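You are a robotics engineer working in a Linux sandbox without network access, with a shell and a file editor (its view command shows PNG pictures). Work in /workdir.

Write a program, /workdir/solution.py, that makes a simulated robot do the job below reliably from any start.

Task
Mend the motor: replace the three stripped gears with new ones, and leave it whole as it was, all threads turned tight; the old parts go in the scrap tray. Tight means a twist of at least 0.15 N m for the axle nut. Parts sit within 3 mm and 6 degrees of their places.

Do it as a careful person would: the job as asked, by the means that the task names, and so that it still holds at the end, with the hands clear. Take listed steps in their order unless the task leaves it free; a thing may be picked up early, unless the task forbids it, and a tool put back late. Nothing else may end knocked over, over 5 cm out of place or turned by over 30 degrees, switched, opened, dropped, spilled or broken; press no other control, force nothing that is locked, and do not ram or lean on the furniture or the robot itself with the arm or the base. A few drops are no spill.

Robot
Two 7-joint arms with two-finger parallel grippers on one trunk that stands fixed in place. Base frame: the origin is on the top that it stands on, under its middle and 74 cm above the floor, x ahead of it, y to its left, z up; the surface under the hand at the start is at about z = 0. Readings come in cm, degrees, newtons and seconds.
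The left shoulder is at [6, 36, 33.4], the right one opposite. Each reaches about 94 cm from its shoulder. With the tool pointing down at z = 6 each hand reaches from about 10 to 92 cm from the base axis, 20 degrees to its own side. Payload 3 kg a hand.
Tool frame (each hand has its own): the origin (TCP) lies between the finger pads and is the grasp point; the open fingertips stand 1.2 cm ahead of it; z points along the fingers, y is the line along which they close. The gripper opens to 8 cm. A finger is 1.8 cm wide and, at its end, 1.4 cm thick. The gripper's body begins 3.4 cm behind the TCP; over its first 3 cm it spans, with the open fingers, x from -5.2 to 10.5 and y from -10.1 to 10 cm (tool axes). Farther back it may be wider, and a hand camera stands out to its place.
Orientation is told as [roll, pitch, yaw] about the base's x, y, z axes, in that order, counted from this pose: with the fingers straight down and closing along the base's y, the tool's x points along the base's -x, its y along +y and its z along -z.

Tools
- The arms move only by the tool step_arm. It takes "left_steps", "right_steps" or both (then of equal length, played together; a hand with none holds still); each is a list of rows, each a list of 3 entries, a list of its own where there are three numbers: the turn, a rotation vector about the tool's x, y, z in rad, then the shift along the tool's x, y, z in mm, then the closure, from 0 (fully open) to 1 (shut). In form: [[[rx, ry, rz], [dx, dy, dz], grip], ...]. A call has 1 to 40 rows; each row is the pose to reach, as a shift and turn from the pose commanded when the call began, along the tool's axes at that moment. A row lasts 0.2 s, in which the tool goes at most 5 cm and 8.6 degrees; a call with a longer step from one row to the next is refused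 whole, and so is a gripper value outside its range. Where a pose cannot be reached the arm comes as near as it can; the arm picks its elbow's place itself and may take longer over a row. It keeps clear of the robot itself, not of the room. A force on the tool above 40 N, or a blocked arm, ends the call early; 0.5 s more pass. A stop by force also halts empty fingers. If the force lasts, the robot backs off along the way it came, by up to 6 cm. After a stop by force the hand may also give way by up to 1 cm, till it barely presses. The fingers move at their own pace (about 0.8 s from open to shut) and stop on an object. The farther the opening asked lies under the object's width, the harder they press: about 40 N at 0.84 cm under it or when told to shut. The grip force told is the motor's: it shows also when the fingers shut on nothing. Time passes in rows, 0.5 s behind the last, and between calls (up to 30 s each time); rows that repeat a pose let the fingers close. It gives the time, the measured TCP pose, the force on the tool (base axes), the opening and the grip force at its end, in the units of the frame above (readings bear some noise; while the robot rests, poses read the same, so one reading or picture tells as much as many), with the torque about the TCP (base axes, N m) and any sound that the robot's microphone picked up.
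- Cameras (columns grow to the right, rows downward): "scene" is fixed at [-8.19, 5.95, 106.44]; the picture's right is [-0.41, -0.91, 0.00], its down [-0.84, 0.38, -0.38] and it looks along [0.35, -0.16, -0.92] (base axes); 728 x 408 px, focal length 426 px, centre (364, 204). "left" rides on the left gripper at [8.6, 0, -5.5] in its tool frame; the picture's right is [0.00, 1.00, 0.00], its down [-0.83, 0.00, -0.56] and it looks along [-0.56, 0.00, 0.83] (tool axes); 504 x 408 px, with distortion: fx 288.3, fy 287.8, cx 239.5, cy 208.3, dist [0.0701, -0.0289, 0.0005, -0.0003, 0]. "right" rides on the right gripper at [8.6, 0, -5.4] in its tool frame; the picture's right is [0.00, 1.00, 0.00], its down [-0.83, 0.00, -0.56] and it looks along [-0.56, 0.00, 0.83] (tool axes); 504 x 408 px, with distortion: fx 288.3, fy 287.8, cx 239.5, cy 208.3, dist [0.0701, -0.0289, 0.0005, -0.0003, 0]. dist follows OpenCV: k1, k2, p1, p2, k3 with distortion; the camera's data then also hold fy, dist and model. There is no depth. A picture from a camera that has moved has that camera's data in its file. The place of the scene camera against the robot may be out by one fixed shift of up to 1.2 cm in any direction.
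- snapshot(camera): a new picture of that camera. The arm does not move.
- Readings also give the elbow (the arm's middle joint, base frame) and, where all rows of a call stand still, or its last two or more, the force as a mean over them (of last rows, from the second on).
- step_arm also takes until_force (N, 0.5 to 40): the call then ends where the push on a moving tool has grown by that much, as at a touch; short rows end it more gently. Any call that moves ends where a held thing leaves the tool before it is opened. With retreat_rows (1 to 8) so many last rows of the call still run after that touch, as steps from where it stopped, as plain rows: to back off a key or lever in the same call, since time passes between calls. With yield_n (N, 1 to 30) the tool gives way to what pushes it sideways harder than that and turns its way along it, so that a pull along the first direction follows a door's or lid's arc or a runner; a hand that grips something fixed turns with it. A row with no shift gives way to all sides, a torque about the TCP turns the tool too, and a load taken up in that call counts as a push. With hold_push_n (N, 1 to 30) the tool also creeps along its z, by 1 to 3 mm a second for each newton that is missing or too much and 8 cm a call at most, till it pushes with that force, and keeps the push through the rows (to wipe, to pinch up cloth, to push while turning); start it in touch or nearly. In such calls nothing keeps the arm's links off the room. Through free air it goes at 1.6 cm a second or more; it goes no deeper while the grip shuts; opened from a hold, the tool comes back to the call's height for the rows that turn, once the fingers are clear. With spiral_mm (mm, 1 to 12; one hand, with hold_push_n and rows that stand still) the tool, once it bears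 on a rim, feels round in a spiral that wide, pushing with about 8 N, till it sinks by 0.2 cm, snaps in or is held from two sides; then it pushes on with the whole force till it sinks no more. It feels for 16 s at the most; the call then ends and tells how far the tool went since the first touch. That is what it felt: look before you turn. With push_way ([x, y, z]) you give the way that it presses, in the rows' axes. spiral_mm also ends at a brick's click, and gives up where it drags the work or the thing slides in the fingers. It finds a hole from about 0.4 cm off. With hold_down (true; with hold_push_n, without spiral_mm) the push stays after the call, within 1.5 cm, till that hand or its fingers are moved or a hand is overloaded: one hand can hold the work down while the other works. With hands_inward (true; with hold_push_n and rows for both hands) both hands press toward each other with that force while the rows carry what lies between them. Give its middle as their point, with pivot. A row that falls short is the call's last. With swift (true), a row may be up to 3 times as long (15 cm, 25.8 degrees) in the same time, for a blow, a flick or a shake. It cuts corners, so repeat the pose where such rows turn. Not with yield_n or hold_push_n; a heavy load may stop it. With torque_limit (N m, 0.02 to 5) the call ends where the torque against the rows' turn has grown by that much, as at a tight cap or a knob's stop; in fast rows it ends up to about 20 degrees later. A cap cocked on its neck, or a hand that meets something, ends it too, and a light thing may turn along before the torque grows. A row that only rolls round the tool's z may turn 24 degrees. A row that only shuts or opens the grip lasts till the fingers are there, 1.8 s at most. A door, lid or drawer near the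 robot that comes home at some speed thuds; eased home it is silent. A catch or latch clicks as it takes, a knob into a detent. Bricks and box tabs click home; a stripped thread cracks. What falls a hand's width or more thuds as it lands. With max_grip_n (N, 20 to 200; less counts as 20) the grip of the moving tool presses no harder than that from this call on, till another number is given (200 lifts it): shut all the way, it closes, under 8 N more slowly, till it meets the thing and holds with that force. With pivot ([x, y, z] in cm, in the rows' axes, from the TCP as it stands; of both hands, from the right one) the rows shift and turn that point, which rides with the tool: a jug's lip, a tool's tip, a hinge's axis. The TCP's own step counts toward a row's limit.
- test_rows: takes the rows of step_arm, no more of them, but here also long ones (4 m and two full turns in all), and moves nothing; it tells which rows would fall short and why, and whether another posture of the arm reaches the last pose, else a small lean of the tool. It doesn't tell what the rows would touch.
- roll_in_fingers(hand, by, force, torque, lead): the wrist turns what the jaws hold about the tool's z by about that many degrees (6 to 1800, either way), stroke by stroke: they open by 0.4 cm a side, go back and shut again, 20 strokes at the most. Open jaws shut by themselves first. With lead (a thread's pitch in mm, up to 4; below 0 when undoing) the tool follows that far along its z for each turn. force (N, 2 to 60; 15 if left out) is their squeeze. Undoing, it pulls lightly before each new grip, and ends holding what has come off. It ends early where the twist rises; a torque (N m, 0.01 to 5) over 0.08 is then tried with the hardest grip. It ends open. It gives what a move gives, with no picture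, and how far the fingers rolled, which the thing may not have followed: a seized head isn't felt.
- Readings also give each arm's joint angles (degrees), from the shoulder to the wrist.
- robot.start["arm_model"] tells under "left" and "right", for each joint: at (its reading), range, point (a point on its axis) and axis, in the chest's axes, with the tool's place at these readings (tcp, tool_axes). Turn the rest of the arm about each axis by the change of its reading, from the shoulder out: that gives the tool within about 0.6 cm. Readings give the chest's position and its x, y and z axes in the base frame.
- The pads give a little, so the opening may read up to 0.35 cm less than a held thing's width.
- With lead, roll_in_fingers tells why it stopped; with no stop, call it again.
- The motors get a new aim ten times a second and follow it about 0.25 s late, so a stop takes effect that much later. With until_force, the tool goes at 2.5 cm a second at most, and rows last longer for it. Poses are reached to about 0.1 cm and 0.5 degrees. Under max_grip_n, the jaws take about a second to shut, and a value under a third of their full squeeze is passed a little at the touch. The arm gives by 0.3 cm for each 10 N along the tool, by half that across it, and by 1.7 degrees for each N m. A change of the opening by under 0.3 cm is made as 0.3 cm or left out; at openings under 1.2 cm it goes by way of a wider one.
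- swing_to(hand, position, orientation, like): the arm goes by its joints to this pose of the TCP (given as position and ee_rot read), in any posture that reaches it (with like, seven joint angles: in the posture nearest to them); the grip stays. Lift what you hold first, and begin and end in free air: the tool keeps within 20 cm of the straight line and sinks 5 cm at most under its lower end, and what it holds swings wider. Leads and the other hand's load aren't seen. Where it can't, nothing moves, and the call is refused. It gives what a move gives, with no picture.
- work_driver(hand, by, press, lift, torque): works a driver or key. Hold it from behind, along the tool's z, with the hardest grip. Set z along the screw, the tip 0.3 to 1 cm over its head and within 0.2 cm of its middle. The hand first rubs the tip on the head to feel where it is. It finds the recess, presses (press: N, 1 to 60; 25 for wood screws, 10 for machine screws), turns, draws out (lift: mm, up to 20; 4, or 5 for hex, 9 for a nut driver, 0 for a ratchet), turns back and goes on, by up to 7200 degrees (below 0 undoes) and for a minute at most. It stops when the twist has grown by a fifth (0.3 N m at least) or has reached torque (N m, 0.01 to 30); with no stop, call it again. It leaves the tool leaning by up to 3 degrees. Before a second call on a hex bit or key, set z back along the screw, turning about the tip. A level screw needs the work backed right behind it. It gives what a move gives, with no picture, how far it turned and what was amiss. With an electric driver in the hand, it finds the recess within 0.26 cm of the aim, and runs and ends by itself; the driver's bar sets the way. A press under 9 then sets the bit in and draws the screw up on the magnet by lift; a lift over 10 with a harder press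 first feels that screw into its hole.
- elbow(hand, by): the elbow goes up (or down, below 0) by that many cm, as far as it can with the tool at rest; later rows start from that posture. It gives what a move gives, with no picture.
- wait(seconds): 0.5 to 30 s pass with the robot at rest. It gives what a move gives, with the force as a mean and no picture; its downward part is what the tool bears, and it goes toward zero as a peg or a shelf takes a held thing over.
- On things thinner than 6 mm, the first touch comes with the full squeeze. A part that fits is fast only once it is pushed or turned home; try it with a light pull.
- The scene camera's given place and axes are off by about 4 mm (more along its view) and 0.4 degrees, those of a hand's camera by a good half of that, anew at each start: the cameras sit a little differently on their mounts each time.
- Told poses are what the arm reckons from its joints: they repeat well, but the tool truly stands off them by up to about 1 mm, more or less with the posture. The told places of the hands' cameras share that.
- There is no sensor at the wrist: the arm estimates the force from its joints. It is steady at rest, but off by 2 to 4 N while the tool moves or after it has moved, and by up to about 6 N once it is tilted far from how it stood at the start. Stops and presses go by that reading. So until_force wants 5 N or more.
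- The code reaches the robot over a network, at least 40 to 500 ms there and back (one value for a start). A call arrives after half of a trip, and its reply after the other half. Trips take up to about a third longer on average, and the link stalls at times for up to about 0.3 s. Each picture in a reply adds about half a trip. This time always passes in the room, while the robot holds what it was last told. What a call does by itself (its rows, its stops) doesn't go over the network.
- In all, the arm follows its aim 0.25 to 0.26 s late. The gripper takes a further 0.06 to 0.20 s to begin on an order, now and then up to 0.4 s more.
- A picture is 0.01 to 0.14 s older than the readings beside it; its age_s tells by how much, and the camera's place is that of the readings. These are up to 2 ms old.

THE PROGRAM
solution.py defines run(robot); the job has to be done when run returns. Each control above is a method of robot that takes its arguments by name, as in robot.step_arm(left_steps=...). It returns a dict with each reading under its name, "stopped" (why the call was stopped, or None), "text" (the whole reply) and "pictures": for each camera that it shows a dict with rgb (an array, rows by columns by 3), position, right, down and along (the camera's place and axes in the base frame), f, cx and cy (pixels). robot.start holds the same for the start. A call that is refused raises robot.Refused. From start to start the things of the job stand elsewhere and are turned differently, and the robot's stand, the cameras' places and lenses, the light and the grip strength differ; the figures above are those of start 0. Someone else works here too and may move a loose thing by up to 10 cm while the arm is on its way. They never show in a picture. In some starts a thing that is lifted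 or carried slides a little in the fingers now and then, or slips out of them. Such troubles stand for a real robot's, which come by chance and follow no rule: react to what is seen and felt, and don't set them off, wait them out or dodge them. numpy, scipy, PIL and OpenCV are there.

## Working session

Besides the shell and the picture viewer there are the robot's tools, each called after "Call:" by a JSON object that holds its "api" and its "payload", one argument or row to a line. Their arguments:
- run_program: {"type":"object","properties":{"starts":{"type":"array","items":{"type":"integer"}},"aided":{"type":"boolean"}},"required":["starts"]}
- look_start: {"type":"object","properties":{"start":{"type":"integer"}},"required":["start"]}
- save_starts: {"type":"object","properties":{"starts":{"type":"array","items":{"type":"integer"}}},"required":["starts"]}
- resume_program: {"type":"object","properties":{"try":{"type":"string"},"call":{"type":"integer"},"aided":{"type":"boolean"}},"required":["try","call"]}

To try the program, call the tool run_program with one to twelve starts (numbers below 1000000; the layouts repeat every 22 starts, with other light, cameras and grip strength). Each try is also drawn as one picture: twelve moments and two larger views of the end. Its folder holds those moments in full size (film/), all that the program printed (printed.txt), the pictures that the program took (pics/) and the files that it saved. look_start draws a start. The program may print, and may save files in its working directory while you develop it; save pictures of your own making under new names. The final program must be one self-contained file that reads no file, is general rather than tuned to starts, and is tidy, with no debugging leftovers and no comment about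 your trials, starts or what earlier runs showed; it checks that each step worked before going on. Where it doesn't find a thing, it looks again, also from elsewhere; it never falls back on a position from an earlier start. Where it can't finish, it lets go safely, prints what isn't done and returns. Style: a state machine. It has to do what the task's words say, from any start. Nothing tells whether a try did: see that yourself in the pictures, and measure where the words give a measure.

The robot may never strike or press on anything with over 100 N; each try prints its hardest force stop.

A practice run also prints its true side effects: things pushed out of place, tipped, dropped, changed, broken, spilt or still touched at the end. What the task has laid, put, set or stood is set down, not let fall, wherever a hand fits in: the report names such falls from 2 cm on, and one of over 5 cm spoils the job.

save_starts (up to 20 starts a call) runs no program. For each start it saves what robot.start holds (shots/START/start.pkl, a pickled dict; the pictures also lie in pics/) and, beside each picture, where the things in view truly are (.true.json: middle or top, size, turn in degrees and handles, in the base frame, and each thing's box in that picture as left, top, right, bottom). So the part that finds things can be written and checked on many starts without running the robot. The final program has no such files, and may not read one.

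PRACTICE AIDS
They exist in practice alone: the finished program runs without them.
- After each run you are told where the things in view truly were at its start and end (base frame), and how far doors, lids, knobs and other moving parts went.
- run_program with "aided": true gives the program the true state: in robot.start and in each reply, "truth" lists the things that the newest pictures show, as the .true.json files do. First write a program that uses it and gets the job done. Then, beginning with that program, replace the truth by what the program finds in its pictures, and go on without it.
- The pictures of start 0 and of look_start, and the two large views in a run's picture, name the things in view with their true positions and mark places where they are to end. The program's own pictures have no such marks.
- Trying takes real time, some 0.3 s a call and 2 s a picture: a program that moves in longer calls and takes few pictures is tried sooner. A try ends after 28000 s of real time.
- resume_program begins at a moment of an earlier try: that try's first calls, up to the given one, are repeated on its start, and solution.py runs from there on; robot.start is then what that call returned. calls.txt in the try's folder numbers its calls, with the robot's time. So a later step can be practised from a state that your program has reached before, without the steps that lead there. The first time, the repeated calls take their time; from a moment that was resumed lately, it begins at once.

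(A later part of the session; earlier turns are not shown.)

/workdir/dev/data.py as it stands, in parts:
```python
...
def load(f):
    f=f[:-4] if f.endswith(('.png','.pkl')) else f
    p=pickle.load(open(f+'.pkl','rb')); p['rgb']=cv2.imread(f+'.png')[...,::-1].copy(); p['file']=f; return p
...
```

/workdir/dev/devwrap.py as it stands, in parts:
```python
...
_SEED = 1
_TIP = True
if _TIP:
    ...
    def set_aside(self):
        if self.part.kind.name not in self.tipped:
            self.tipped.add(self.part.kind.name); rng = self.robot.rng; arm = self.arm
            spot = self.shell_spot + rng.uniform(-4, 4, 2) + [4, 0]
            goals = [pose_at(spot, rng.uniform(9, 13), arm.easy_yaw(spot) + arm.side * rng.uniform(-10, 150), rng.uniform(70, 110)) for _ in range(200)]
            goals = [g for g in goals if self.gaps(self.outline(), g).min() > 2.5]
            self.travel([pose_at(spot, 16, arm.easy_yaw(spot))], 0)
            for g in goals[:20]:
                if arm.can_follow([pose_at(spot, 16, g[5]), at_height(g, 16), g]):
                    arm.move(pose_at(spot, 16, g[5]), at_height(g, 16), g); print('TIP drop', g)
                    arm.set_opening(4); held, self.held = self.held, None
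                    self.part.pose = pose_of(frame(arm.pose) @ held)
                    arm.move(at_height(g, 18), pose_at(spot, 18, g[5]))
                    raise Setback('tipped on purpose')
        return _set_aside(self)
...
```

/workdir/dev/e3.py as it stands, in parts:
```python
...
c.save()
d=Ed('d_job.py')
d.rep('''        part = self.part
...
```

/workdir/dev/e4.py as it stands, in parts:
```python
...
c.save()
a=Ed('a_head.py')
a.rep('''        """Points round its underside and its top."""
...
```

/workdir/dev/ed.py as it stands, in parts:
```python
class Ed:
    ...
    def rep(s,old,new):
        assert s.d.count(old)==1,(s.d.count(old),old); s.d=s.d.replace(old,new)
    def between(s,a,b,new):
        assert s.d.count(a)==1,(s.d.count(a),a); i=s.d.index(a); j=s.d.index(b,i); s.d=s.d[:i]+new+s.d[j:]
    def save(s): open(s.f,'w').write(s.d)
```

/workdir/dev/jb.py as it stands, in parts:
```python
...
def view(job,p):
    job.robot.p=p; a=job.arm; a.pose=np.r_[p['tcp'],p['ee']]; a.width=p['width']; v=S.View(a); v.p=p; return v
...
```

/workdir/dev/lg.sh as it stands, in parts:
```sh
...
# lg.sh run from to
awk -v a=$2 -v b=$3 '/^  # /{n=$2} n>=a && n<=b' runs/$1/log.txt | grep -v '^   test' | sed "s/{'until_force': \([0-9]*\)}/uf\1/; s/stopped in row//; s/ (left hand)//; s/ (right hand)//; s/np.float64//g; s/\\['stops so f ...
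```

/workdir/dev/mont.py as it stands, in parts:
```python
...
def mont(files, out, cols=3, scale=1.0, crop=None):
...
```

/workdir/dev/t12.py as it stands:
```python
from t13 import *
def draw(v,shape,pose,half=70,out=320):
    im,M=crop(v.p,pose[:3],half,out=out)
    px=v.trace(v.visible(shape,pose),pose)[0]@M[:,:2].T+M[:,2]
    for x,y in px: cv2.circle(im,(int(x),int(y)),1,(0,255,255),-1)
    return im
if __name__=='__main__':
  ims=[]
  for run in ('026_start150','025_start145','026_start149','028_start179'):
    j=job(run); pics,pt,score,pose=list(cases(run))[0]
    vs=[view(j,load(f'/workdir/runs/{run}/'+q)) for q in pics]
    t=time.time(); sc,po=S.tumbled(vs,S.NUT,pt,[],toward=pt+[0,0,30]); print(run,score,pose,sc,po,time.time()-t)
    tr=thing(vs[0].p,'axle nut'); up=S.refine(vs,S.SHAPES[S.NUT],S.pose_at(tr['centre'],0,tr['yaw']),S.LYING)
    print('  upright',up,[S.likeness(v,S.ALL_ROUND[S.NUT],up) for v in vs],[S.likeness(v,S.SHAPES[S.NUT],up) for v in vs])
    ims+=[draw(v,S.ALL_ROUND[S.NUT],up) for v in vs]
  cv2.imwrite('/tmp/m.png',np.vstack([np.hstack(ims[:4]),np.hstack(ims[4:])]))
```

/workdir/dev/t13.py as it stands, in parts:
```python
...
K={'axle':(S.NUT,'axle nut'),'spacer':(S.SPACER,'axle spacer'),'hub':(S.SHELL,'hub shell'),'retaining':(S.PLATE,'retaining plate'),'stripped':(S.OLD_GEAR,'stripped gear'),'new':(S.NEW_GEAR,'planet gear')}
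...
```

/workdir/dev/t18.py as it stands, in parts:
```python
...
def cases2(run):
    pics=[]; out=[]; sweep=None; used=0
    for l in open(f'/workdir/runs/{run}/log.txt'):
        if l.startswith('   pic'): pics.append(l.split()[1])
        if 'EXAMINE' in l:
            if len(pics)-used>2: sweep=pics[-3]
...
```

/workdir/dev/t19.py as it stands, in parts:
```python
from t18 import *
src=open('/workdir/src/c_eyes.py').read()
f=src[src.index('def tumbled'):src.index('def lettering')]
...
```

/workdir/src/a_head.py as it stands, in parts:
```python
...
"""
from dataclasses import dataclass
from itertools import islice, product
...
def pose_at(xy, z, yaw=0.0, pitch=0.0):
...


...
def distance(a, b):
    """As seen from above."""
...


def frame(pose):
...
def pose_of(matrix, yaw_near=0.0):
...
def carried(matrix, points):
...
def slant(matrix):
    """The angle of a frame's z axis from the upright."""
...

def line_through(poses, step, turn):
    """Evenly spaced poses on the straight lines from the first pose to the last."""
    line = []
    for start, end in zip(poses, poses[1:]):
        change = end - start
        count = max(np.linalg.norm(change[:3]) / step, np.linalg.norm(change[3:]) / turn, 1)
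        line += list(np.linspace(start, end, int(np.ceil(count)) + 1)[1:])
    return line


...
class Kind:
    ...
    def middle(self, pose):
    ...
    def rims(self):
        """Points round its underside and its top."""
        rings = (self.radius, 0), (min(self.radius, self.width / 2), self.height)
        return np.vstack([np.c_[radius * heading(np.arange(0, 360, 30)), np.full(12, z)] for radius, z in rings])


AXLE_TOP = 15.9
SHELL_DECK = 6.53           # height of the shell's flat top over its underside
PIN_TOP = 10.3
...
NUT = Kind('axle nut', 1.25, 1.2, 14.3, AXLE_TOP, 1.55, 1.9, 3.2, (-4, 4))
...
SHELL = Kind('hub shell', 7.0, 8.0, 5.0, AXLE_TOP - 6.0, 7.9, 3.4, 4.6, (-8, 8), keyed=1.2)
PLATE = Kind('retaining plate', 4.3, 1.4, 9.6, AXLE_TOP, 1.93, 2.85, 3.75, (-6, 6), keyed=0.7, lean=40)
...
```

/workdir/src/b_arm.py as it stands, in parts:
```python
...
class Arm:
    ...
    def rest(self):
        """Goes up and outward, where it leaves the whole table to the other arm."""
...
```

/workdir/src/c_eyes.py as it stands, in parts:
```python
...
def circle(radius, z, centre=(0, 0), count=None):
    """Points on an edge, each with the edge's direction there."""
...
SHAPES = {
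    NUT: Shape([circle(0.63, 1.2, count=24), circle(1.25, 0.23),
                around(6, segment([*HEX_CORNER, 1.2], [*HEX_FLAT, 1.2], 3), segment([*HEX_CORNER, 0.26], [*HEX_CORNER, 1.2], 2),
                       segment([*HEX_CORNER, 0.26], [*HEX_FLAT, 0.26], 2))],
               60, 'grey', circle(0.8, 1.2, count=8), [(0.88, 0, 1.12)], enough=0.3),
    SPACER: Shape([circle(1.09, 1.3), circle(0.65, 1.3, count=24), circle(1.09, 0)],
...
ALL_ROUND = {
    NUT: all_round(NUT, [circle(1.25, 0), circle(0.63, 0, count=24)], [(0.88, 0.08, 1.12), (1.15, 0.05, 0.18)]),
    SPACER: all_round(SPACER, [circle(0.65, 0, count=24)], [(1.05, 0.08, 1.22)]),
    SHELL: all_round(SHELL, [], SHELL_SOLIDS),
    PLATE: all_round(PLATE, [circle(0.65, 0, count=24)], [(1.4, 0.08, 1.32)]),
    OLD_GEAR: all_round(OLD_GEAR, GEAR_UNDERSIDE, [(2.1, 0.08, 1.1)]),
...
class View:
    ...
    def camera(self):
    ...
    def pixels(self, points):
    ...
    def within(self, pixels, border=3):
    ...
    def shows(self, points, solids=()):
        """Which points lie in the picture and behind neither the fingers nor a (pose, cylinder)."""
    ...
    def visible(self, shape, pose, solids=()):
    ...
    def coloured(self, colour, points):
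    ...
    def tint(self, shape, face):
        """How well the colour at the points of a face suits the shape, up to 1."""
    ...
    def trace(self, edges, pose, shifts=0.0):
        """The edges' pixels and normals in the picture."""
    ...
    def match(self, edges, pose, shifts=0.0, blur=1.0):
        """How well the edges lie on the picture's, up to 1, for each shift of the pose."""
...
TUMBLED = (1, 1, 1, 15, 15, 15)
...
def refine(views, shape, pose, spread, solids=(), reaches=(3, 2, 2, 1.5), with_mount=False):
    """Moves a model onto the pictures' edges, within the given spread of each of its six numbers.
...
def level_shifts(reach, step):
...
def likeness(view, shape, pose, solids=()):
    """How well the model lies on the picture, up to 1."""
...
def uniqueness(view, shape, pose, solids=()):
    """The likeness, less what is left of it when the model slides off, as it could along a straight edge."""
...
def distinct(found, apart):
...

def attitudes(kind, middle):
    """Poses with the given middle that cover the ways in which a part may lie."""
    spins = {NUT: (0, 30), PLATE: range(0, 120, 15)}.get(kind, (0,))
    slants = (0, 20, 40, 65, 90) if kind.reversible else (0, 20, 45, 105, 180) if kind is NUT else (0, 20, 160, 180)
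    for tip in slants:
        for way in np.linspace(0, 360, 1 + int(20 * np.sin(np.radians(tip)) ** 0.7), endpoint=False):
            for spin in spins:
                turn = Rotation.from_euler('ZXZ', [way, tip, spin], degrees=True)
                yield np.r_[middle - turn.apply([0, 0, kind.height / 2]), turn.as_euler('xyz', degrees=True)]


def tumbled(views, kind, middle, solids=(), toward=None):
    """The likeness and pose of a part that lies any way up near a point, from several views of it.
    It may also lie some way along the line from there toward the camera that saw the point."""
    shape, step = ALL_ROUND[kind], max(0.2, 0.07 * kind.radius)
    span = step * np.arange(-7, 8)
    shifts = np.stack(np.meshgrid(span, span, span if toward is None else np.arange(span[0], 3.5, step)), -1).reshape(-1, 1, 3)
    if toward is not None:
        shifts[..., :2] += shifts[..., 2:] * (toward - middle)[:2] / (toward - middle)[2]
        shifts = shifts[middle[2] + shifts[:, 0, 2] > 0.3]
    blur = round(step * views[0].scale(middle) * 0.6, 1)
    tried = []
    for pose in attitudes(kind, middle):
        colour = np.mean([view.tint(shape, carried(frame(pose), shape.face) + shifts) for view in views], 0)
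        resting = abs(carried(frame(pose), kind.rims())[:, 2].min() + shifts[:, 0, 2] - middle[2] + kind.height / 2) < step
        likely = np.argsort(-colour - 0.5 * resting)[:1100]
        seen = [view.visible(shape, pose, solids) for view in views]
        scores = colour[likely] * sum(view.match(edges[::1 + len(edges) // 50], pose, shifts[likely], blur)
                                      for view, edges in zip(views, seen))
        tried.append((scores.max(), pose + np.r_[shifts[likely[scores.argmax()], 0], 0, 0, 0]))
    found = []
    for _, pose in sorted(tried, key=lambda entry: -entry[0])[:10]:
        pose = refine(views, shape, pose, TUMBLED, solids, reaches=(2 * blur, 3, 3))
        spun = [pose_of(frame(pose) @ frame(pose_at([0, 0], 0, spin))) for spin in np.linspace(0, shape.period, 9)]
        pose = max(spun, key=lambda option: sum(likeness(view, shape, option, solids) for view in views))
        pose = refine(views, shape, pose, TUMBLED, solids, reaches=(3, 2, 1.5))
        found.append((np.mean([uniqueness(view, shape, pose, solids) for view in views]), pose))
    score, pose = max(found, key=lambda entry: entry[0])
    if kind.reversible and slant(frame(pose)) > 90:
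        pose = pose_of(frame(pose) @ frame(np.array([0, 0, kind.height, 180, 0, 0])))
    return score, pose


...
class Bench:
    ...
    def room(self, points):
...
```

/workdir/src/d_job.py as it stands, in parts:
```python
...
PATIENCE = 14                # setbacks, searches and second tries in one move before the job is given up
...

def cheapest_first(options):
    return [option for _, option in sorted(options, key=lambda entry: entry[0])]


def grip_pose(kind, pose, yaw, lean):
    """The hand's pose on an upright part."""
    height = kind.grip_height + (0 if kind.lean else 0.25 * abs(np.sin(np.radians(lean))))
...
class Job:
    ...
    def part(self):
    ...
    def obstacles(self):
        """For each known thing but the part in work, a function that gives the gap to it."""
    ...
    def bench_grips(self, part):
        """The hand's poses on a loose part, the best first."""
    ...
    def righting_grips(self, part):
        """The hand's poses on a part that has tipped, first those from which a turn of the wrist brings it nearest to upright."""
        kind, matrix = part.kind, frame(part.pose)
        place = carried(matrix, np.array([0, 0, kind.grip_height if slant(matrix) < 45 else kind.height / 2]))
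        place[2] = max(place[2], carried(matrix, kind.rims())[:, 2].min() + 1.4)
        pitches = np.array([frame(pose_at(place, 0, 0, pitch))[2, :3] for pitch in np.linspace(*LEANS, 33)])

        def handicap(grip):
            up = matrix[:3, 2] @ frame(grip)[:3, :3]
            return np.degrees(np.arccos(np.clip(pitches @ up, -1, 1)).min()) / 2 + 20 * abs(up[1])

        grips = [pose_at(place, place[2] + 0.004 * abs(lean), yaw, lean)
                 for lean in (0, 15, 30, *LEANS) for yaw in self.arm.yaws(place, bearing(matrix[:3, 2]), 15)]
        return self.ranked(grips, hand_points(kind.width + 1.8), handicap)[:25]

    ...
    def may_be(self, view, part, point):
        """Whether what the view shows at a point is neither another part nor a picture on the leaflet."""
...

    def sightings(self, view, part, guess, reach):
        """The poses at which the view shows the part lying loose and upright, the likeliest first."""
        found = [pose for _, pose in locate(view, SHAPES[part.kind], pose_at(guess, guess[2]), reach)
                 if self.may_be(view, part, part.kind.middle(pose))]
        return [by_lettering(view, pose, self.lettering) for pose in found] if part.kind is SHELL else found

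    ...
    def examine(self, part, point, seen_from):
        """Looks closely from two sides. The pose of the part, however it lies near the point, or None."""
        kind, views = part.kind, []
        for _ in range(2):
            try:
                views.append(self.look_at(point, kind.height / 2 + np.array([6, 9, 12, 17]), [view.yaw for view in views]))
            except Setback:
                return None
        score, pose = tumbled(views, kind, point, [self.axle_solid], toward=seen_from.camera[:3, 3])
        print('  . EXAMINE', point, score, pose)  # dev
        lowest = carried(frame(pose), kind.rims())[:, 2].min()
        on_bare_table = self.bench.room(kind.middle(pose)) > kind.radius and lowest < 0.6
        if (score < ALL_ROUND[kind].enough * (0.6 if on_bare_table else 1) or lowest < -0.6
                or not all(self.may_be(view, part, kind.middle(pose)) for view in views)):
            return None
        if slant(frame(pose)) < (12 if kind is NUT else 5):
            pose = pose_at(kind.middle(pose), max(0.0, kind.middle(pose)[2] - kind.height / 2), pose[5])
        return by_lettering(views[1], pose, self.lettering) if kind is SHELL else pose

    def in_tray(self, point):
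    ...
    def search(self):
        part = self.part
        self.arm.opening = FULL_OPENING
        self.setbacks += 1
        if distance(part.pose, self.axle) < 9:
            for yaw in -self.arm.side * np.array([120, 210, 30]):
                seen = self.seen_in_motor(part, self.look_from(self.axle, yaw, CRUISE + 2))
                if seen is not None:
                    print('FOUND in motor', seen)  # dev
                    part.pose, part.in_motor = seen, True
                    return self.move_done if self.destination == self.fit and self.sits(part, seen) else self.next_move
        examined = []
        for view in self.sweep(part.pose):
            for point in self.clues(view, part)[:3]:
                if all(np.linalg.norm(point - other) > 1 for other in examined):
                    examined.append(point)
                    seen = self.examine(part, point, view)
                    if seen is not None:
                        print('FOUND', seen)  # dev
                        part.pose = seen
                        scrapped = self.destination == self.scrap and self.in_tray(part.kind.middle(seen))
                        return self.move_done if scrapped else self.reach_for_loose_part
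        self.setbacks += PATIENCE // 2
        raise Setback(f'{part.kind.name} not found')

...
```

```bash
cd /workdir && ls runs/032_start193 | head -20; ls runs/032_start193/film; ls shots | head -30; cat dev/mont.py
```

```text
calls.txt
film
film.png
log.txt
pics
printed.txt
s000_find_motor_axle.pkl
s000_find_motor_axle.png
s001_survey_axle.pkl
s001_survey_axle.png
s002_survey_axle.pkl
s002_survey_axle.png
s003_survey_axle.pkl
s003_survey_axle.png
s004_survey_axle.pkl
s004_survey_axle.png
s005_survey_axle.pkl
s005_survey_axle.png
s006_survey_axle.pkl
s006_survey_axle.png
00_0s.png
01_27s.png
02_117s.png
03_260s.png
04_330s.png
05_410s.png
06_508s.png
07_627s.png
08_780s.png
09_972s.png
10_1202s.png
11_1416s.png
0
1
10
11
12
13
14
15
16
17
18
19
2
20
21
22
23
24
25
26
27
28
29
3
30
31
32
33
34
35
import sys, cv2, numpy as np
def mont(files, out, cols=3, scale=1.0, crop=None):
    ims=[cv2.imread(f) if isinstance(f,str) else f for f in files]
    if crop: ims=[i[crop[1]:crop[3],crop[0]:crop[2]] for i in ims]
    if scale!=1: ims=[cv2.resize(i,None,fx=scale,fy=scale,interpolation=cv2.INTER_CUBIC if scale>1 else cv2.INTER_AREA) for i in ims]
    h=max(i.shape[0] for i in ims); w=max(i.shape[1] for i in ims)
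    rows=(len(ims)+cols-1)//cols
    M=np.zeros((rows*h,cols*w,3),np.uint8)
    for k,i in enumerate(ims):
        i=i.copy()
        if isinstance(files[k],str): cv2.putText(i,files[k].split('/')[-1][:-4],(3,12),0,0.4,(0,255,255),1)
        M[k//cols*h:k//cols*h+i.shape[0],k%cols*w:k%cols*w+i.shape[1]]=i
    cv2.imwrite(out,M)
if __name__=='__main__':
    mont(sys.argv[4:],sys.argv[1],int(sys.argv[2]),float(sys.argv[3]))
```

View /workdir/start0/pics/000_scene.png

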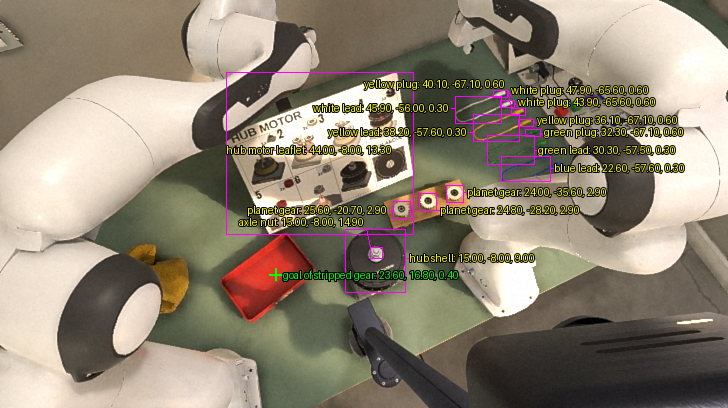

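```bash
cd /workdir && cat dev/tr.py; for r in 193 195 194 197 192; do echo == $r; python dev/tr.py runs/032_start$r 'axle nut' 'axle spacer' 2>&1 | tail -4 | cut -c1-200; done
```

```text
import sys,glob,pickle
d=sys.argv[1]; names=sys.argv[2:]
for f in sorted(glob.glob(d+'/s*.pkl')):
    p=pickle.load(open(f,'rb'))
    print(f.split('/')[-1][:-4], [ (t['name'][:6],[round(x,2) for x in t.get('centre',t.get('top'))],round(t.get('yaw',0),1),round(t.get('tilt',0),1)) for t in (p['truth'] or []) if any(n in t['name'] for n in names)])
== 193
s161_search_axle [('axle s', [15.0, -8.0, 13.7], -90.0, 0), ('axle n', [38.2, 6.9, 1.4], 38.0, 107)]
s162_search_axle [('axle n', [38.2, 6.9, 1.4], 38.0, 107)]
s163_search_axle [('axle n', [38.2, 6.9, 1.4], 38.0, 107)]
s164_search_axle [('axle n', [38.2, 6.9, 1.4], 38.0, 107)]
== 195
s162_search_axle [('axle s', [15.0, -8.0, 13.7], -90.0, 0), ('axle n', [38.9, 22.9, 1.1], -95.0, 107)]
s163_search_axle [('axle s', [15.0, -8.0, 13.7], -90.0, 0), ('axle n', [38.9, 22.9, 1.1], -95.0, 107)]
s164_search_axle [('axle n', [38.9, 22.9, 1.1], -95.0, 107)]
s165_search_axle [('axle n', [38.9, 22.9, 1.1], -95.0, 107)]
== 194
s047_search_spacer [('axle n', [54.1, 34.1, 0.6], 147.0, 0)]
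s048_search_spacer [('axle n', [54.1, 34.1, 0.6], 147.0, 0)]
s049_search_spacer [('axle n', [54.1, 34.1, 0.6], 147.0, 0)]
s050_search_spacer [('axle n', [54.1, 34.1, 0.6], 147.0, 0)]
== 197
s066_search_spacer [('axle s', [52.6, 17.3, 0.8], -119.0, 171), ('axle n', [62.1, 33.9, 0.6], 148.0, 0)]
s067_search_spacer [('axle s', [52.6, 17.3, 0.8], -119.0, 171), ('axle n', [62.1, 33.9, 0.6], 148.0, 0)]
s068_search_spacer [('axle s', [52.6, 17.3, 0.8], -119.0, 171), ('axle n', [62.1, 33.9, 0.6], 148.0, 0)]
s069_search_spacer [('axle s', [52.6, 17.3, 0.8], -119.0, 171), ('axle n', [62.1, 33.9, 0.6], 148.0, 0)]
== 192
s105_reach_for_loose_part_spacer [('axle s', [36.2, 20.6, 0.7], 10.0, 0), ('axle n', [50.0, 32.0, 0.6], -155.0, 0)]
s106_carry_spacer [('axle s', [36.3, 20.7, 5.6], 10.0, 0), ('axle n', [50.0, 32.0, 0.6], -155.0, 0)]
s107_set_aside_spacer [('axle s', [55.9, 30.1, 6.6], 28.0, 0), ('axle n', [50.0, 32.0, 0.6], -155.0, 0)]
s108_set_aside_spacer [('axle s', [55.9, 30.0, 0.7], 28.0, 0), ('axle n', [50.0, 32.0, 0.6], -155.0, 0)]
```

```bash
cd /workdir/dev && python -c "
import pickle
R=pickle.load(open('/tmp/t18.pkl','rb'))
for r in sorted([r for r in R if not r[3] and r[6]>0.24],key=lambda r:-r[6]): print(r)
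print()
for r in R:
    if r[3] and r[2]=='axle nu' and (r[4]>=0.45 or abs(r[7]-r[8])>=10): print(r)
" | sed 's/np.float64//g' | cut -c1-120
```

```text
('031_start208', 's025', 'spacer', False, 99.0, 0.93, 0.86, 1, -1, -0.2, 9.1, 2)
('032_start195', 's120', 'axle nu', False, 99.0, 0.53, 0.56, 171, -1, 1.8, -4.0, 4)
('032_start192', 's050', 'axle nu', False, 99.0, 0.52, 0.49, 12, -1, 1.9, -4.0, 4)
('032_start192', 's029', 'axle nu', False, 99.0, 0.44, 0.46, 4, -1, 2.1, -5.0, 4)
('032_start193', 's125', 'axle nu', False, 99.0, 0.51, 0.45, 11, -1, 2.9, -3.0, 4)
('032_start192', 's046', 'axle nu', False, 99.0, 0.42, 0.38, 37, -1, 0.3, -4.0, 4)
('032_start192', 's053', 'axle nu', False, 99.0, 0.39, 0.34, 166, -1, 2.0, -5.0, 4)
('032_start195', 's034', 'axle nu', False, 99.0, 0.38, 0.33, 21, -1, 2.4, -4.0, 4)
('032_start192', 's048', 'axle nu', False, 99.0, 0.38, 0.29, 168, -1, 2.3, -4.0, 4)
('032_start193', 's102', 'axle nu', False, 99.0, 0.39, 0.28, 37, -1, -0.2, -5.0, 4)
('032_start194', 's028', 'spacer', False, 99.0, 0.43, 0.27, 37, -1, 0.9, 4.1, 2)
('032_start195', 's036', 'axle nu', False, 99.0, 0.34, 0.26, 168, -1, 2.3, -4.0, 4)
('032_start193', 's088', 'axle nu', False, 99.0, 0.39, 0.25, 26, -1, 4.0, -4.0, 4)
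('032_start195', 's078', 'axle nu', False, 99.0, 0.36, 0.25, 167, -1, 2.3, -4.0, 4)

('026_start150', 's010', 'axle nu', True, 0.9, 0.29, 0.17, 25, 0, 0.2, 1.0, 4)
('028_start179', 's056', 'axle nu', True, 0.2, 0.48, 0.39, 10, 0, -0.2, 3.2, 4)
('032_start190', 's010', 'axle nu', True, 0.9, 0.31, 0.23, 107, 107, -0.6, 14.8, 5)
('032_start191', 's017', 'axle nu', True, 0.4, 0.38, 0.17, 27, 107, -0.4, 10.8, 4)
('032_start192', 's091', 'axle nu', True, 0.7, 0.31, 0.24, 16, 107, -0.4, 5.8, 4)
('032_start196', 's014', 'axle nu', True, 0.8, 0.33, 0.2, 14, 107, -0.3, 11.0, 4)
('032_start196', 's018', 'axle nu', True, 0.8, 0.39, 0.17, 17, 107, -0.4, 11.0, 3)
```

```bash
cd /workdir/dev && cat > t20.py <<'E'
from t18 import *
from t12 import draw
import inspect; print(inspect.getsource(draw))
ims=[]
for run,tag in (('032_start195','s120'),('032_start192','s050'),('032_start192','s029'),('032_start193','s125'),('032_start191','s017'),('032_start196','s014')):
    d='/workdir/runs/'+run; j=job(run)
    for pics,sw,pt,score in cases2(run):
        if not pics[0].startswith(tag): continue
        kind,name=K[pics[0].split('_')[-1]]; ps=[load(f'{d}/{p}') for p in pics]
        vs=[view(j,p) for p in ps]; eye=view(j,load(f'{d}/{sw}')).camera[:3,3]
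        sc,pose=S.tumbled(vs,kind,pt,[j.axle_solid],toward=eye); print(run,tag,sc,pose,j.axle)
        for v in vs:
            c=v.pixels(kind.middle(pose)); im=v.image.astype(np.uint8)[...,::-1]
            M=np.array([[2.5,0,150-2.5*c[0]],[0,2.5,150-2.5*c[1]]]); im=cv2.warpAffine(im,M,(300,300),flags=cv2.INTER_CUBIC)
            px,_=v.trace(v.visible(S.ALL_ROUND[kind],pose),pose)
            for q in px@M[:,:2].T+M[:,2]: cv2.circle(im,tuple(int(x) for x in q),1,(0,0,255),-1)
            ims.append(im)
mont(ims,'/workdir/v/a.png',4)
E
python t20.py | tail -6
```

```text
032_start195 s120 0.5622512189282957 [  25.02  -22.99    3.12 -177.15    8.1   -49.26] [14.97 -7.96]
032_start192 s050 0.4948588644767703 [ 23.58 -21.05   2.13   8.65  -7.9  -87.62] [15.   -8.07]
032_start192 s029 0.4562884986217334 [ 22.42 -28.29   2.16  -3.58  -1.29  74.26] [15.   -8.07]
032_start193 s125 0.4497052310385734 [  22.83  -24.59    3.13    8.65   -6.03 -141.42] [15.01 -8.03]
032_start191 s017 0.17399369344434246 [ 53.75  47.56   0.15  26.34  -7.28 -31.15] [15.01  1.99]
032_start196 s014 0.195248547529007 [ 56.27  60.51  -0.01  -5.32 -13.37 -59.74] [14.97  1.96]
```

View /workdir/v/a.png

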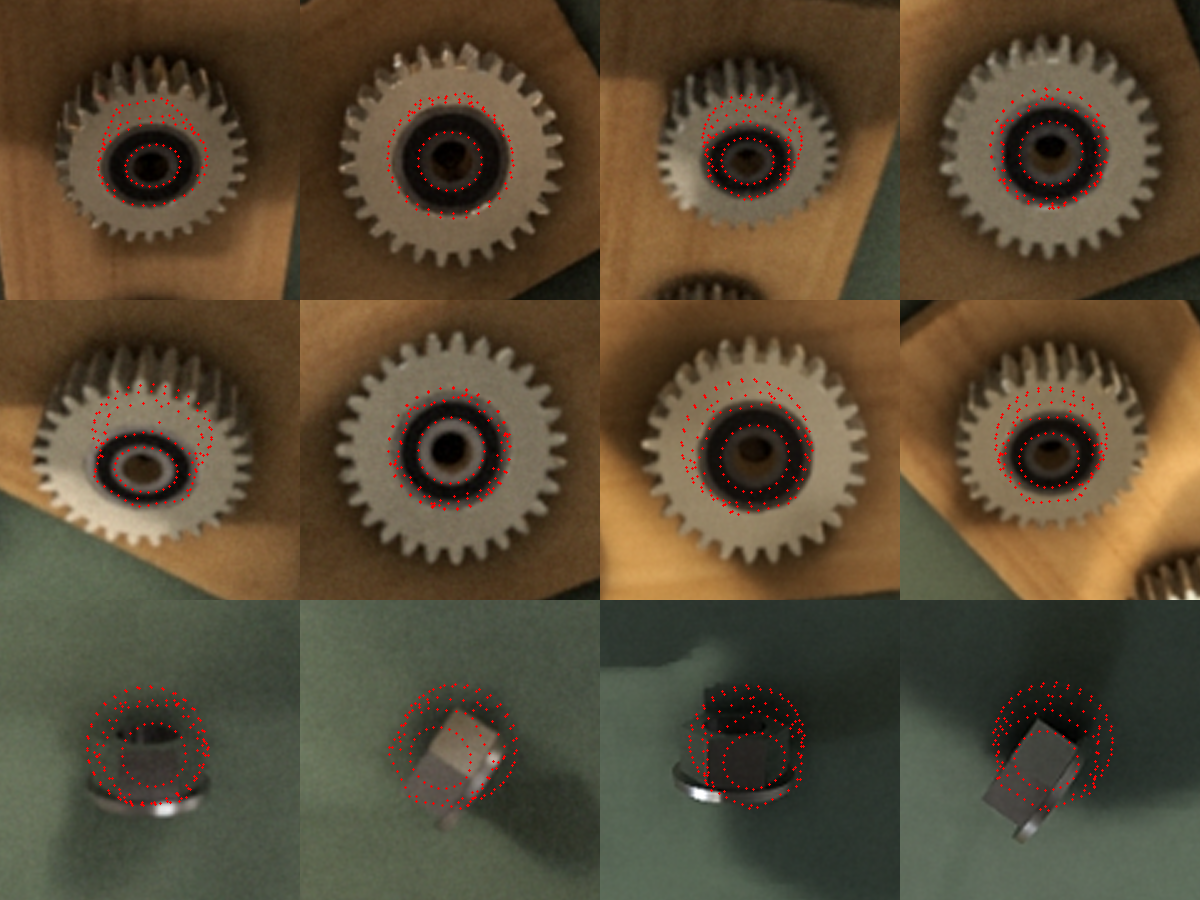

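```bash
cd /workdir && cp -r src src_v5 && cd dev && cat > e5.py <<'E'
from ed import Ed
e=Ed('c_eyes.py')
e.between('def attitudes(','def tumbled(','''def slants(kind):
    """The angles from the upright near which a part may come to rest."""
    return (0, 20, 40, 65, 90) if kind.reversible else (0, 20, 45, 107, 180) if kind is NUT else (0, 20)


def attitudes(kind, middle, tip):
    """Poses with the given middle that cover the ways in which a part may lie at that slant."""
    for way in np.linspace(0, 360, 1 + int(20 * np.sin(np.radians(tip)) ** 0.7), endpoint=False):
        for spin in {NUT: (0, 30), PLATE: range(0, 120, 15)}.get(kind, (0,)):
            turn = Rotation.from_euler('ZXZ', [way, tip, spin], degrees=True)
            yield np.r_[middle - turn.apply([0, 0, kind.height / 2]), turn.as_euler('xyz', degrees=True)]


''')
e.between('    tried = []\n','    score, pose = max(found','''
    def best_shifted(pose):
        colour = np.mean([view.tint(shape, carried(frame(pose), shape.face) + shifts) for view in views], 0)
        resting = abs(carried(frame(pose), kind.rims())[:, 2].min() + shifts[:, 0, 2] - middle[2] + kind.height / 2) < step
        likely = np.argsort(-colour - 0.5 * resting)[:1100]
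        seen = [view.visible(shape, pose, solids) for view in views]
        scores = colour[likely] * sum(view.match(edges[::1 + len(edges) // 50], pose, shifts[likely], blur)
                                      for view, edges in zip(views, seen))
        return -scores.max(), pose + np.r_[shifts[likely[scores.argmax()], 0], 0, 0, 0]

    found = []
    for tip in slants(kind):
        for pose in cheapest_first(map(best_shifted, attitudes(kind, middle, tip)))[:3 if tip < 90 else 6]:
            pose = refine(views, shape, pose, TUMBLED, solids, reaches=(2 * blur, 3, 3))
            spun = [pose_of(frame(pose) @ frame(pose_at([0, 0], 0, spin))) for spin in np.linspace(0, shape.period, 9)]
            pose = max(spun, key=lambda option: sum(likeness(view, shape, option, solids) for view in views))
            pose = refine(views, shape, pose, TUMBLED, solids, reaches=(3, 2, 1.5))
            found.append((np.mean([uniqueness(view, shape, pose, solids) for view in views]), pose))
''')
e.save()
e=Ed('d_job.py')
e.rep('''def cheapest_first(options):
    return [option for _, option in sorted(options, key=lambda entry: entry[0])]


''','')
e.save()
e=Ed('a_head.py')
e.rep('''def line_through(''','''def cheapest_first(options):
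    """The options of (cost, option) pairs."""
    return [option for _, option in sorted(options, key=lambda entry: entry[0])]


def line_through(''')
e.save()
E
python e5.py && time python t18.py 2>&1 | sed 's/np.float64//g' | cut -c1-420
```

```text
axle nu GOOD [0.22, 0.24, 0.24, 0.25, 0.26, 0.26, 0.27, 0.28, 0.29, 0.3, 0.3, 0.31, 0.32, 0.32, 0.32, 0.33, 0.34, 0.35, 0.36, 0.36, 0.37, 0.4, 0.4, 0.41, 0.43, 0.44, 0.47, 0.48, 0.48, 0.49, 0.49, 0.51, 0.52, 0.52, 0.53, 0.54, 0.55, 0.57] low -0.3 0.2
   OFF ('028_start179', 's056', 'axle nu', True, 0.2, 0.48, 0.39, 10, 0, -0.2, 3.2, 4)
   OFF ('032_start196', 's014', 'axle nu', True, 0.7, 0.33, 0.2, 108, 107, -0.4, 11.0, 4)
   FALSE [(0.56, 1.8, -4.0), (0.49, 1.9, -4.0), (0.46, 2.1, -5.0), (0.45, 2.8, -3.0), (0.38, 0.3, -4.0), (0.34, 2.0, -5.0), (0.33, 2.4, -4.0), (0.29, 2.3, -4.0), (0.28, 2.8, -4.1), (0.28, -0.2, -5.0), (0.25, 4.0, -4.0), (0.25, 2.3, -4.0), (0.24, 3.1, -4.0), (0.2, 1.2, -4.0)]
hub she GOOD [0.42, 0.5, 0.52] low -0.1 -0.0
   OFF ('026_start148', 's033', 'hub she', True, 1.7, 0.11, 0.24, 3, 180, 1.3, 5.0, 1)
   OFF ('026_start148', 's037', 'hub she', True, 1.7, 0.09, 0.23, 1, 180, 1.5, 4.0, 1)
   OFF ('026_start148', 's042', 'hub she', True, 1.5, 0.12, 0.28, 2, 180, 1.3, 5.0, 1)
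   OFF ('026_start148', 's058', 'hub she', True, 1.9, 0.11, 0.26, 3, 180, 1.6, 5.0, 1)
   OFF ('026_start148', 's071', 'hub she', True, 1.4, 0.07, 0.2, 2, 180, 1.0, 5.1, 1)
   OFF ('026_start148', 's073', 'hub she', True, 1.1, 0.14, 0.24, 14, 180, -0.5, 5.0, 1)
   OFF ('026_start148', 's077', 'hub she', True, 1.4, 0.07, 0.2, 2, 180, 1.0, 5.1, 1)
   OFF ('026_start148', 's080', 'hub she', True, 1.8, 0.12, 0.26, 5, 180, 0.9, 4.0, 1)
   FALSE []
new gea GOOD [0.62, 0.67, 0.7] low 1.7 2.1
   FALSE []
retaini GOOD [] low 9 -9
   OFF ('027_start159', 's044', 'retaini', True, 1.0, 0.82, 0.63, 2, 0, 0.1, 10.0, 3)
   OFF ('028_start184', 's044', 'retaini', True, 0.8, 0.84, 0.78, 0, 0, 0.1, 13.0, 3)
   FALSE []
spacer GOOD [0.34, 0.53, 0.53, 0.59, 0.7, 0.72, 0.75, 0.75, 0.76, 0.76, 0.77, 0.78, 0.78, 0.79, 0.81, 0.81, 0.82] low -0.3 0.2
   FALSE [(0.86, -0.2, 9.1), (0.27, 0.9, 4.1), (0.23, 1.7, -7.1), (0.21, 0.4, -6.0), (0.21, -0.0, -2.0), (0.2, 3.0, 4.0), (0.2, 1.0, 4.1), (0.18, 1.7, -2.8), (0.17, 1.9, -1.4), (0.17, 0.9, -1.4), (0.14, 0.0, -1.0), (0.13, 0.2, -1.0), (0.12, 2.6, -4.0)]
strippe GOOD [0.41, 0.43, 0.55, 0.57] low 0.4 0.7
   OFF ('027_start161', 's059', 'strippe', True, 0.3, 0.76, 0.4, 26, 0, -0.5, -7.2, 4)
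   OFF ('027_start163', 's059', 'strippe', True, 0.6, 0.77, 0.52, 7, 0, 0.7, -4.0, 4)
   FALSE []
time 3.5555555555555554 117
real	3m55.983s
user	7m30.446s
sys	0m6.781s
```

```bash
cd /workdir/dev && cat > t21.py <<'E'
from t18 import *
def work(run):
    d='/workdir/runs/'+run; fs=sorted(glob.glob(d+'/s*_search_axle.pkl')+glob.glob(d+'/s*_search_spacer.pkl')); out=[]
    if not fs: return out
    j=job(run)
    for f in fs:
        p=load(f)
        if p['tcp'][2]<15: continue
        kind,name=K[f[:-4].split('_')[-1]]; v=view(j,p); v.colours['thing']=1-v.colours['table']
        ts=[np.array(t['centre']) for t in p['truth'] or [] if t['name']==name]
        others=[np.array(t['centre']) for t in p['truth'] or [] if t['name']!=name and 'centre' in t and t['name'].startswith('axle')]
        guess=S.pose_at(j.arm.pose,kind.height/2); shifts=S.level_shifts(24,0.25*kind.radius); pts=guess[:3]+shifts[:,0]
        ok=v.within(v.pixels(pts))&(j.bench.room(pts)>1); shifts=shifts[ok]; pts=pts[ok]
        if not len(pts): continue
        row=[run,os.path.basename(f)[:4],kind.name[:4]]
        for col in (S.SHAPES[kind].colour,'thing'):
            inner,outer=(v.coloured(col,guess[:3]+S.circle(s*kind.radius,0,count=12)[:,:3]+shifts).mean(1) for s in (0.6,1.7)); c=inner-outer
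            hits=S.distinct([(c[k],pts[k]) for k in np.argsort(-c)[:150] if c[k]>0.15],kind.radius); hits=[h for h in hits if v.shows(h[1][None])[0]]
            vis=bool(ts) and j.bench.room(ts[0])>1 and v.shows(ts[0][None])[0] and S.distance(ts[0],j.arm.pose)<24
            row+=[max([h[0] for h in hits if S.distance(h[1],ts[0])<1.5]+[0]) if vis else -1, [round(float(h[0]),2) for h in hits if all(S.distance(h[1],t)>2 for t in ts+others)]]
        out.append(row)
    return out
if __name__=='__main__':
    runs=[os.path.basename(d) for d in sorted(glob.glob('/workdir/runs/02[5-8]*')+glob.glob('/workdir/runs/03[12]*'))]
    with Pool(2) as P: R_=[r for rs in P.map(work,runs,1) for r in rs]
    pickle.dump(R_,open('/tmp/t21.pkl','wb'))
    for k in ('axle','spac'):
        rs=[r for r in R_ if r[2]==k]; print(k,len(rs))
        for i,n in ((3,'own'),(5,'thing')):
            print(n,'true',np.sort([r[i] for r in rs if r[i]>=0]).round(2).tolist())
            print('   false per picture',[(t,round(np.mean([sum(x>t for x in r[i+1]) for r in rs]),2)) for t in (0.2,0.25,0.3,0.35,0.45,0.6)])
E
python t21.py | sed 's/np.float64//g' | cut -c1-600
```

```text
axle 259
own true [0.5, 0.5, 0.5299999713897705, 0.5600000023841858, 0.5799999833106995, 0.5799999833106995, 0.5899999737739563, 0.6700000166893005, 0.6800000071525574, 0.699999988079071, 0.699999988079071, 0.699999988079071, 0.7099999785423279, 0.7099999785423279, 0.7300000190734863, 0.7400000095367432, 0.75, 0.7599999904632568, 0.7799999713897705, 0.7900000214576721, 0.8100000023841858, 0.8199999928474426, 0.8199999928474426, 0.8299999833106995, 0.8299999833106995, 0.8299999833106995, 0.8799999952316284, 0.8799999952316284, 0.8899999856948853, 0.8899999856948853, 0.9100000262260437, 0.910000026226043
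   false per picture [(0.2, (5.2)), (0.25, (4.79)), (0.3, (4.6)), (0.35, (4.11)), (0.45, (1.08)), (0.6, (0.31))]
thing true [0.5, 0.5, 0.5299999713897705, 0.550000011920929, 0.5799999833106995, 0.5799999833106995, 0.5799999833106995, 0.5899999737739563, 0.6299999952316284, 0.6700000166893005, 0.6800000071525574, 0.699999988079071, 0.699999988079071, 0.7099999785423279, 0.7400000095367432, 0.75, 0.7799999713897705, 0.7900000214576721, 0.8100000023841858, 0.8199999928474426, 0.8199999928474426, 0.8299999833106995, 0.8299999833106995, 0.8299999833106995, 0.8799999952316284, 0.8799999952316284, 0.8899999856948853, 0.8899999856948853, 0.9100000262260437, 0.9100000262260437, 0.9200000166893005, 0.9499999880790
   false per picture [(0.2, (4.29)), (0.25, (4.11)), (0.3, (4.0)), (0.35, (3.61)), (0.45, (0.88)), (0.6, (0.12))]
spac 41
own true [0.6700000166893005, 1.0, 1.0, 1.0, 1.0, 1.0, 1.0, 1.0, 1.0, 1.0, 1.0, 1.0, 1.0, 1.0, 1.0, 1.0, 1.0]
   false per picture [(0.2, (2.83)), (0.25, (2.71)), (0.3, (2.68)), (0.35, (1.49)), (0.45, (0.61)), (0.6, (0.05))]
thing true [0.75, 0.8299999833106995, 0.8299999833106995, 0.9399999976158142, 0.949999988079071, 0.9900000095367432, 1.0, 1.0, 1.0, 1.0, 1.0, 1.0, 1.0, 1.0, 1.0, 1.0, 1.0]
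   false per picture [(0.2, (5.27)), (0.25, (5.24)), (0.3, (5.15)), (0.35, (3.44)), (0.45, (1.05)), (0.6, (0.1))]
```

```bash
cd /workdir/dev && cat > e6.py <<'E'
from ed import Ed
e=Ed('a_head.py')
e.rep('''for radius, z in rings])
''','''for radius, z in rings])

    def lowest(self, pose):
        return carried(frame(pose), self.rims())[:, 2].min()
''')
e.rep('from dataclasses import dataclass','from dataclasses import dataclass, replace')
e.save()
e=Ed('c_eyes.py')
e.rep("abs(carried(frame(pose), kind.rims())[:, 2].min() + shifts","abs(kind.lowest(pose) + shifts")
e.save()
e=Ed('d_job.py')
e.rep("max(place[2], carried(matrix, kind.rims())[:, 2].min() + 1.4)","max(place[2], max(kind.lowest(part.pose), 0) + 1.5)")
e.between("        lowest = carried(frame(pose), kind.rims())[:, 2].min()\n","        if slant(frame(pose)) < (12 if","""        middle = kind.middle(pose)
        on_bare_table = self.bench.room(middle) > kind.radius and kind.lowest(pose) < 0.6
        if (score < ALL_ROUND[kind].enough * (0.7 if on_bare_table else 1) or not self.may_rest(kind, pose)
                or not all(self.may_be(view, part, middle) for view in views)):
            return None
""")
e.rep("pose = pose_at(kind.middle(pose), max(0.0, kind.middle(pose)[2] - kind.height / 2), pose[5])","pose = pose_at(middle, max(0.0, middle[2] - kind.height / 2), pose[5])")
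e.rep('''    def sightings(self''','''    def may_rest(self, kind, pose):
        """Whether a part at that pose is neither inside something nor in the air over the bare table."""
        middle, lowest = kind.middle(pose), kind.lowest(pose)
        gap = min(gap(middle) for gap in self.obstacles())
        floating = lowest > 0.9 and self.bench.room(middle) > 1 and gap > kind.radius
        return lowest > -0.6 and not floating and (gap > 0.25 or kind in (SHELL, PLATE))

    def sightings(self''')
e.between("                if all(np.linalg.norm(point - other) > 1 for other in examined):","        self.setbacks += PATIENCE // 2",
"""                if sum(np.linalg.norm(point - other) < 1 for other in examined) >= (3 if self.bench.room(point) > 2 else 1):
                    continue
                examined.append(point)
                seen = self.examine(part, point, view)
                if seen is None:
                    continue
                scrapped = self.destination == self.scrap and self.in_tray(part.kind.middle(seen))
                print('FOUND', seen)  # dev
                if scrapped or self.bench_grips(replace(part, pose=seen)):
                    part.pose = seen
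                    return self.move_done if scrapped else self.reach_for_loose_part
""")
e.save()
E
python e6.py && cd .. && sed -i 's/rng.uniform(70, 110)/rng.uniform(65, 85)/; s/^_TIP = True/_TIP = False/' dev/devwrap.py && ./build.sh dev && grep -n "^_TIP\|^_CHAOS" solution.py
```

```text
1602:_CHAOS = 0.0
1605:_TIP = False
```

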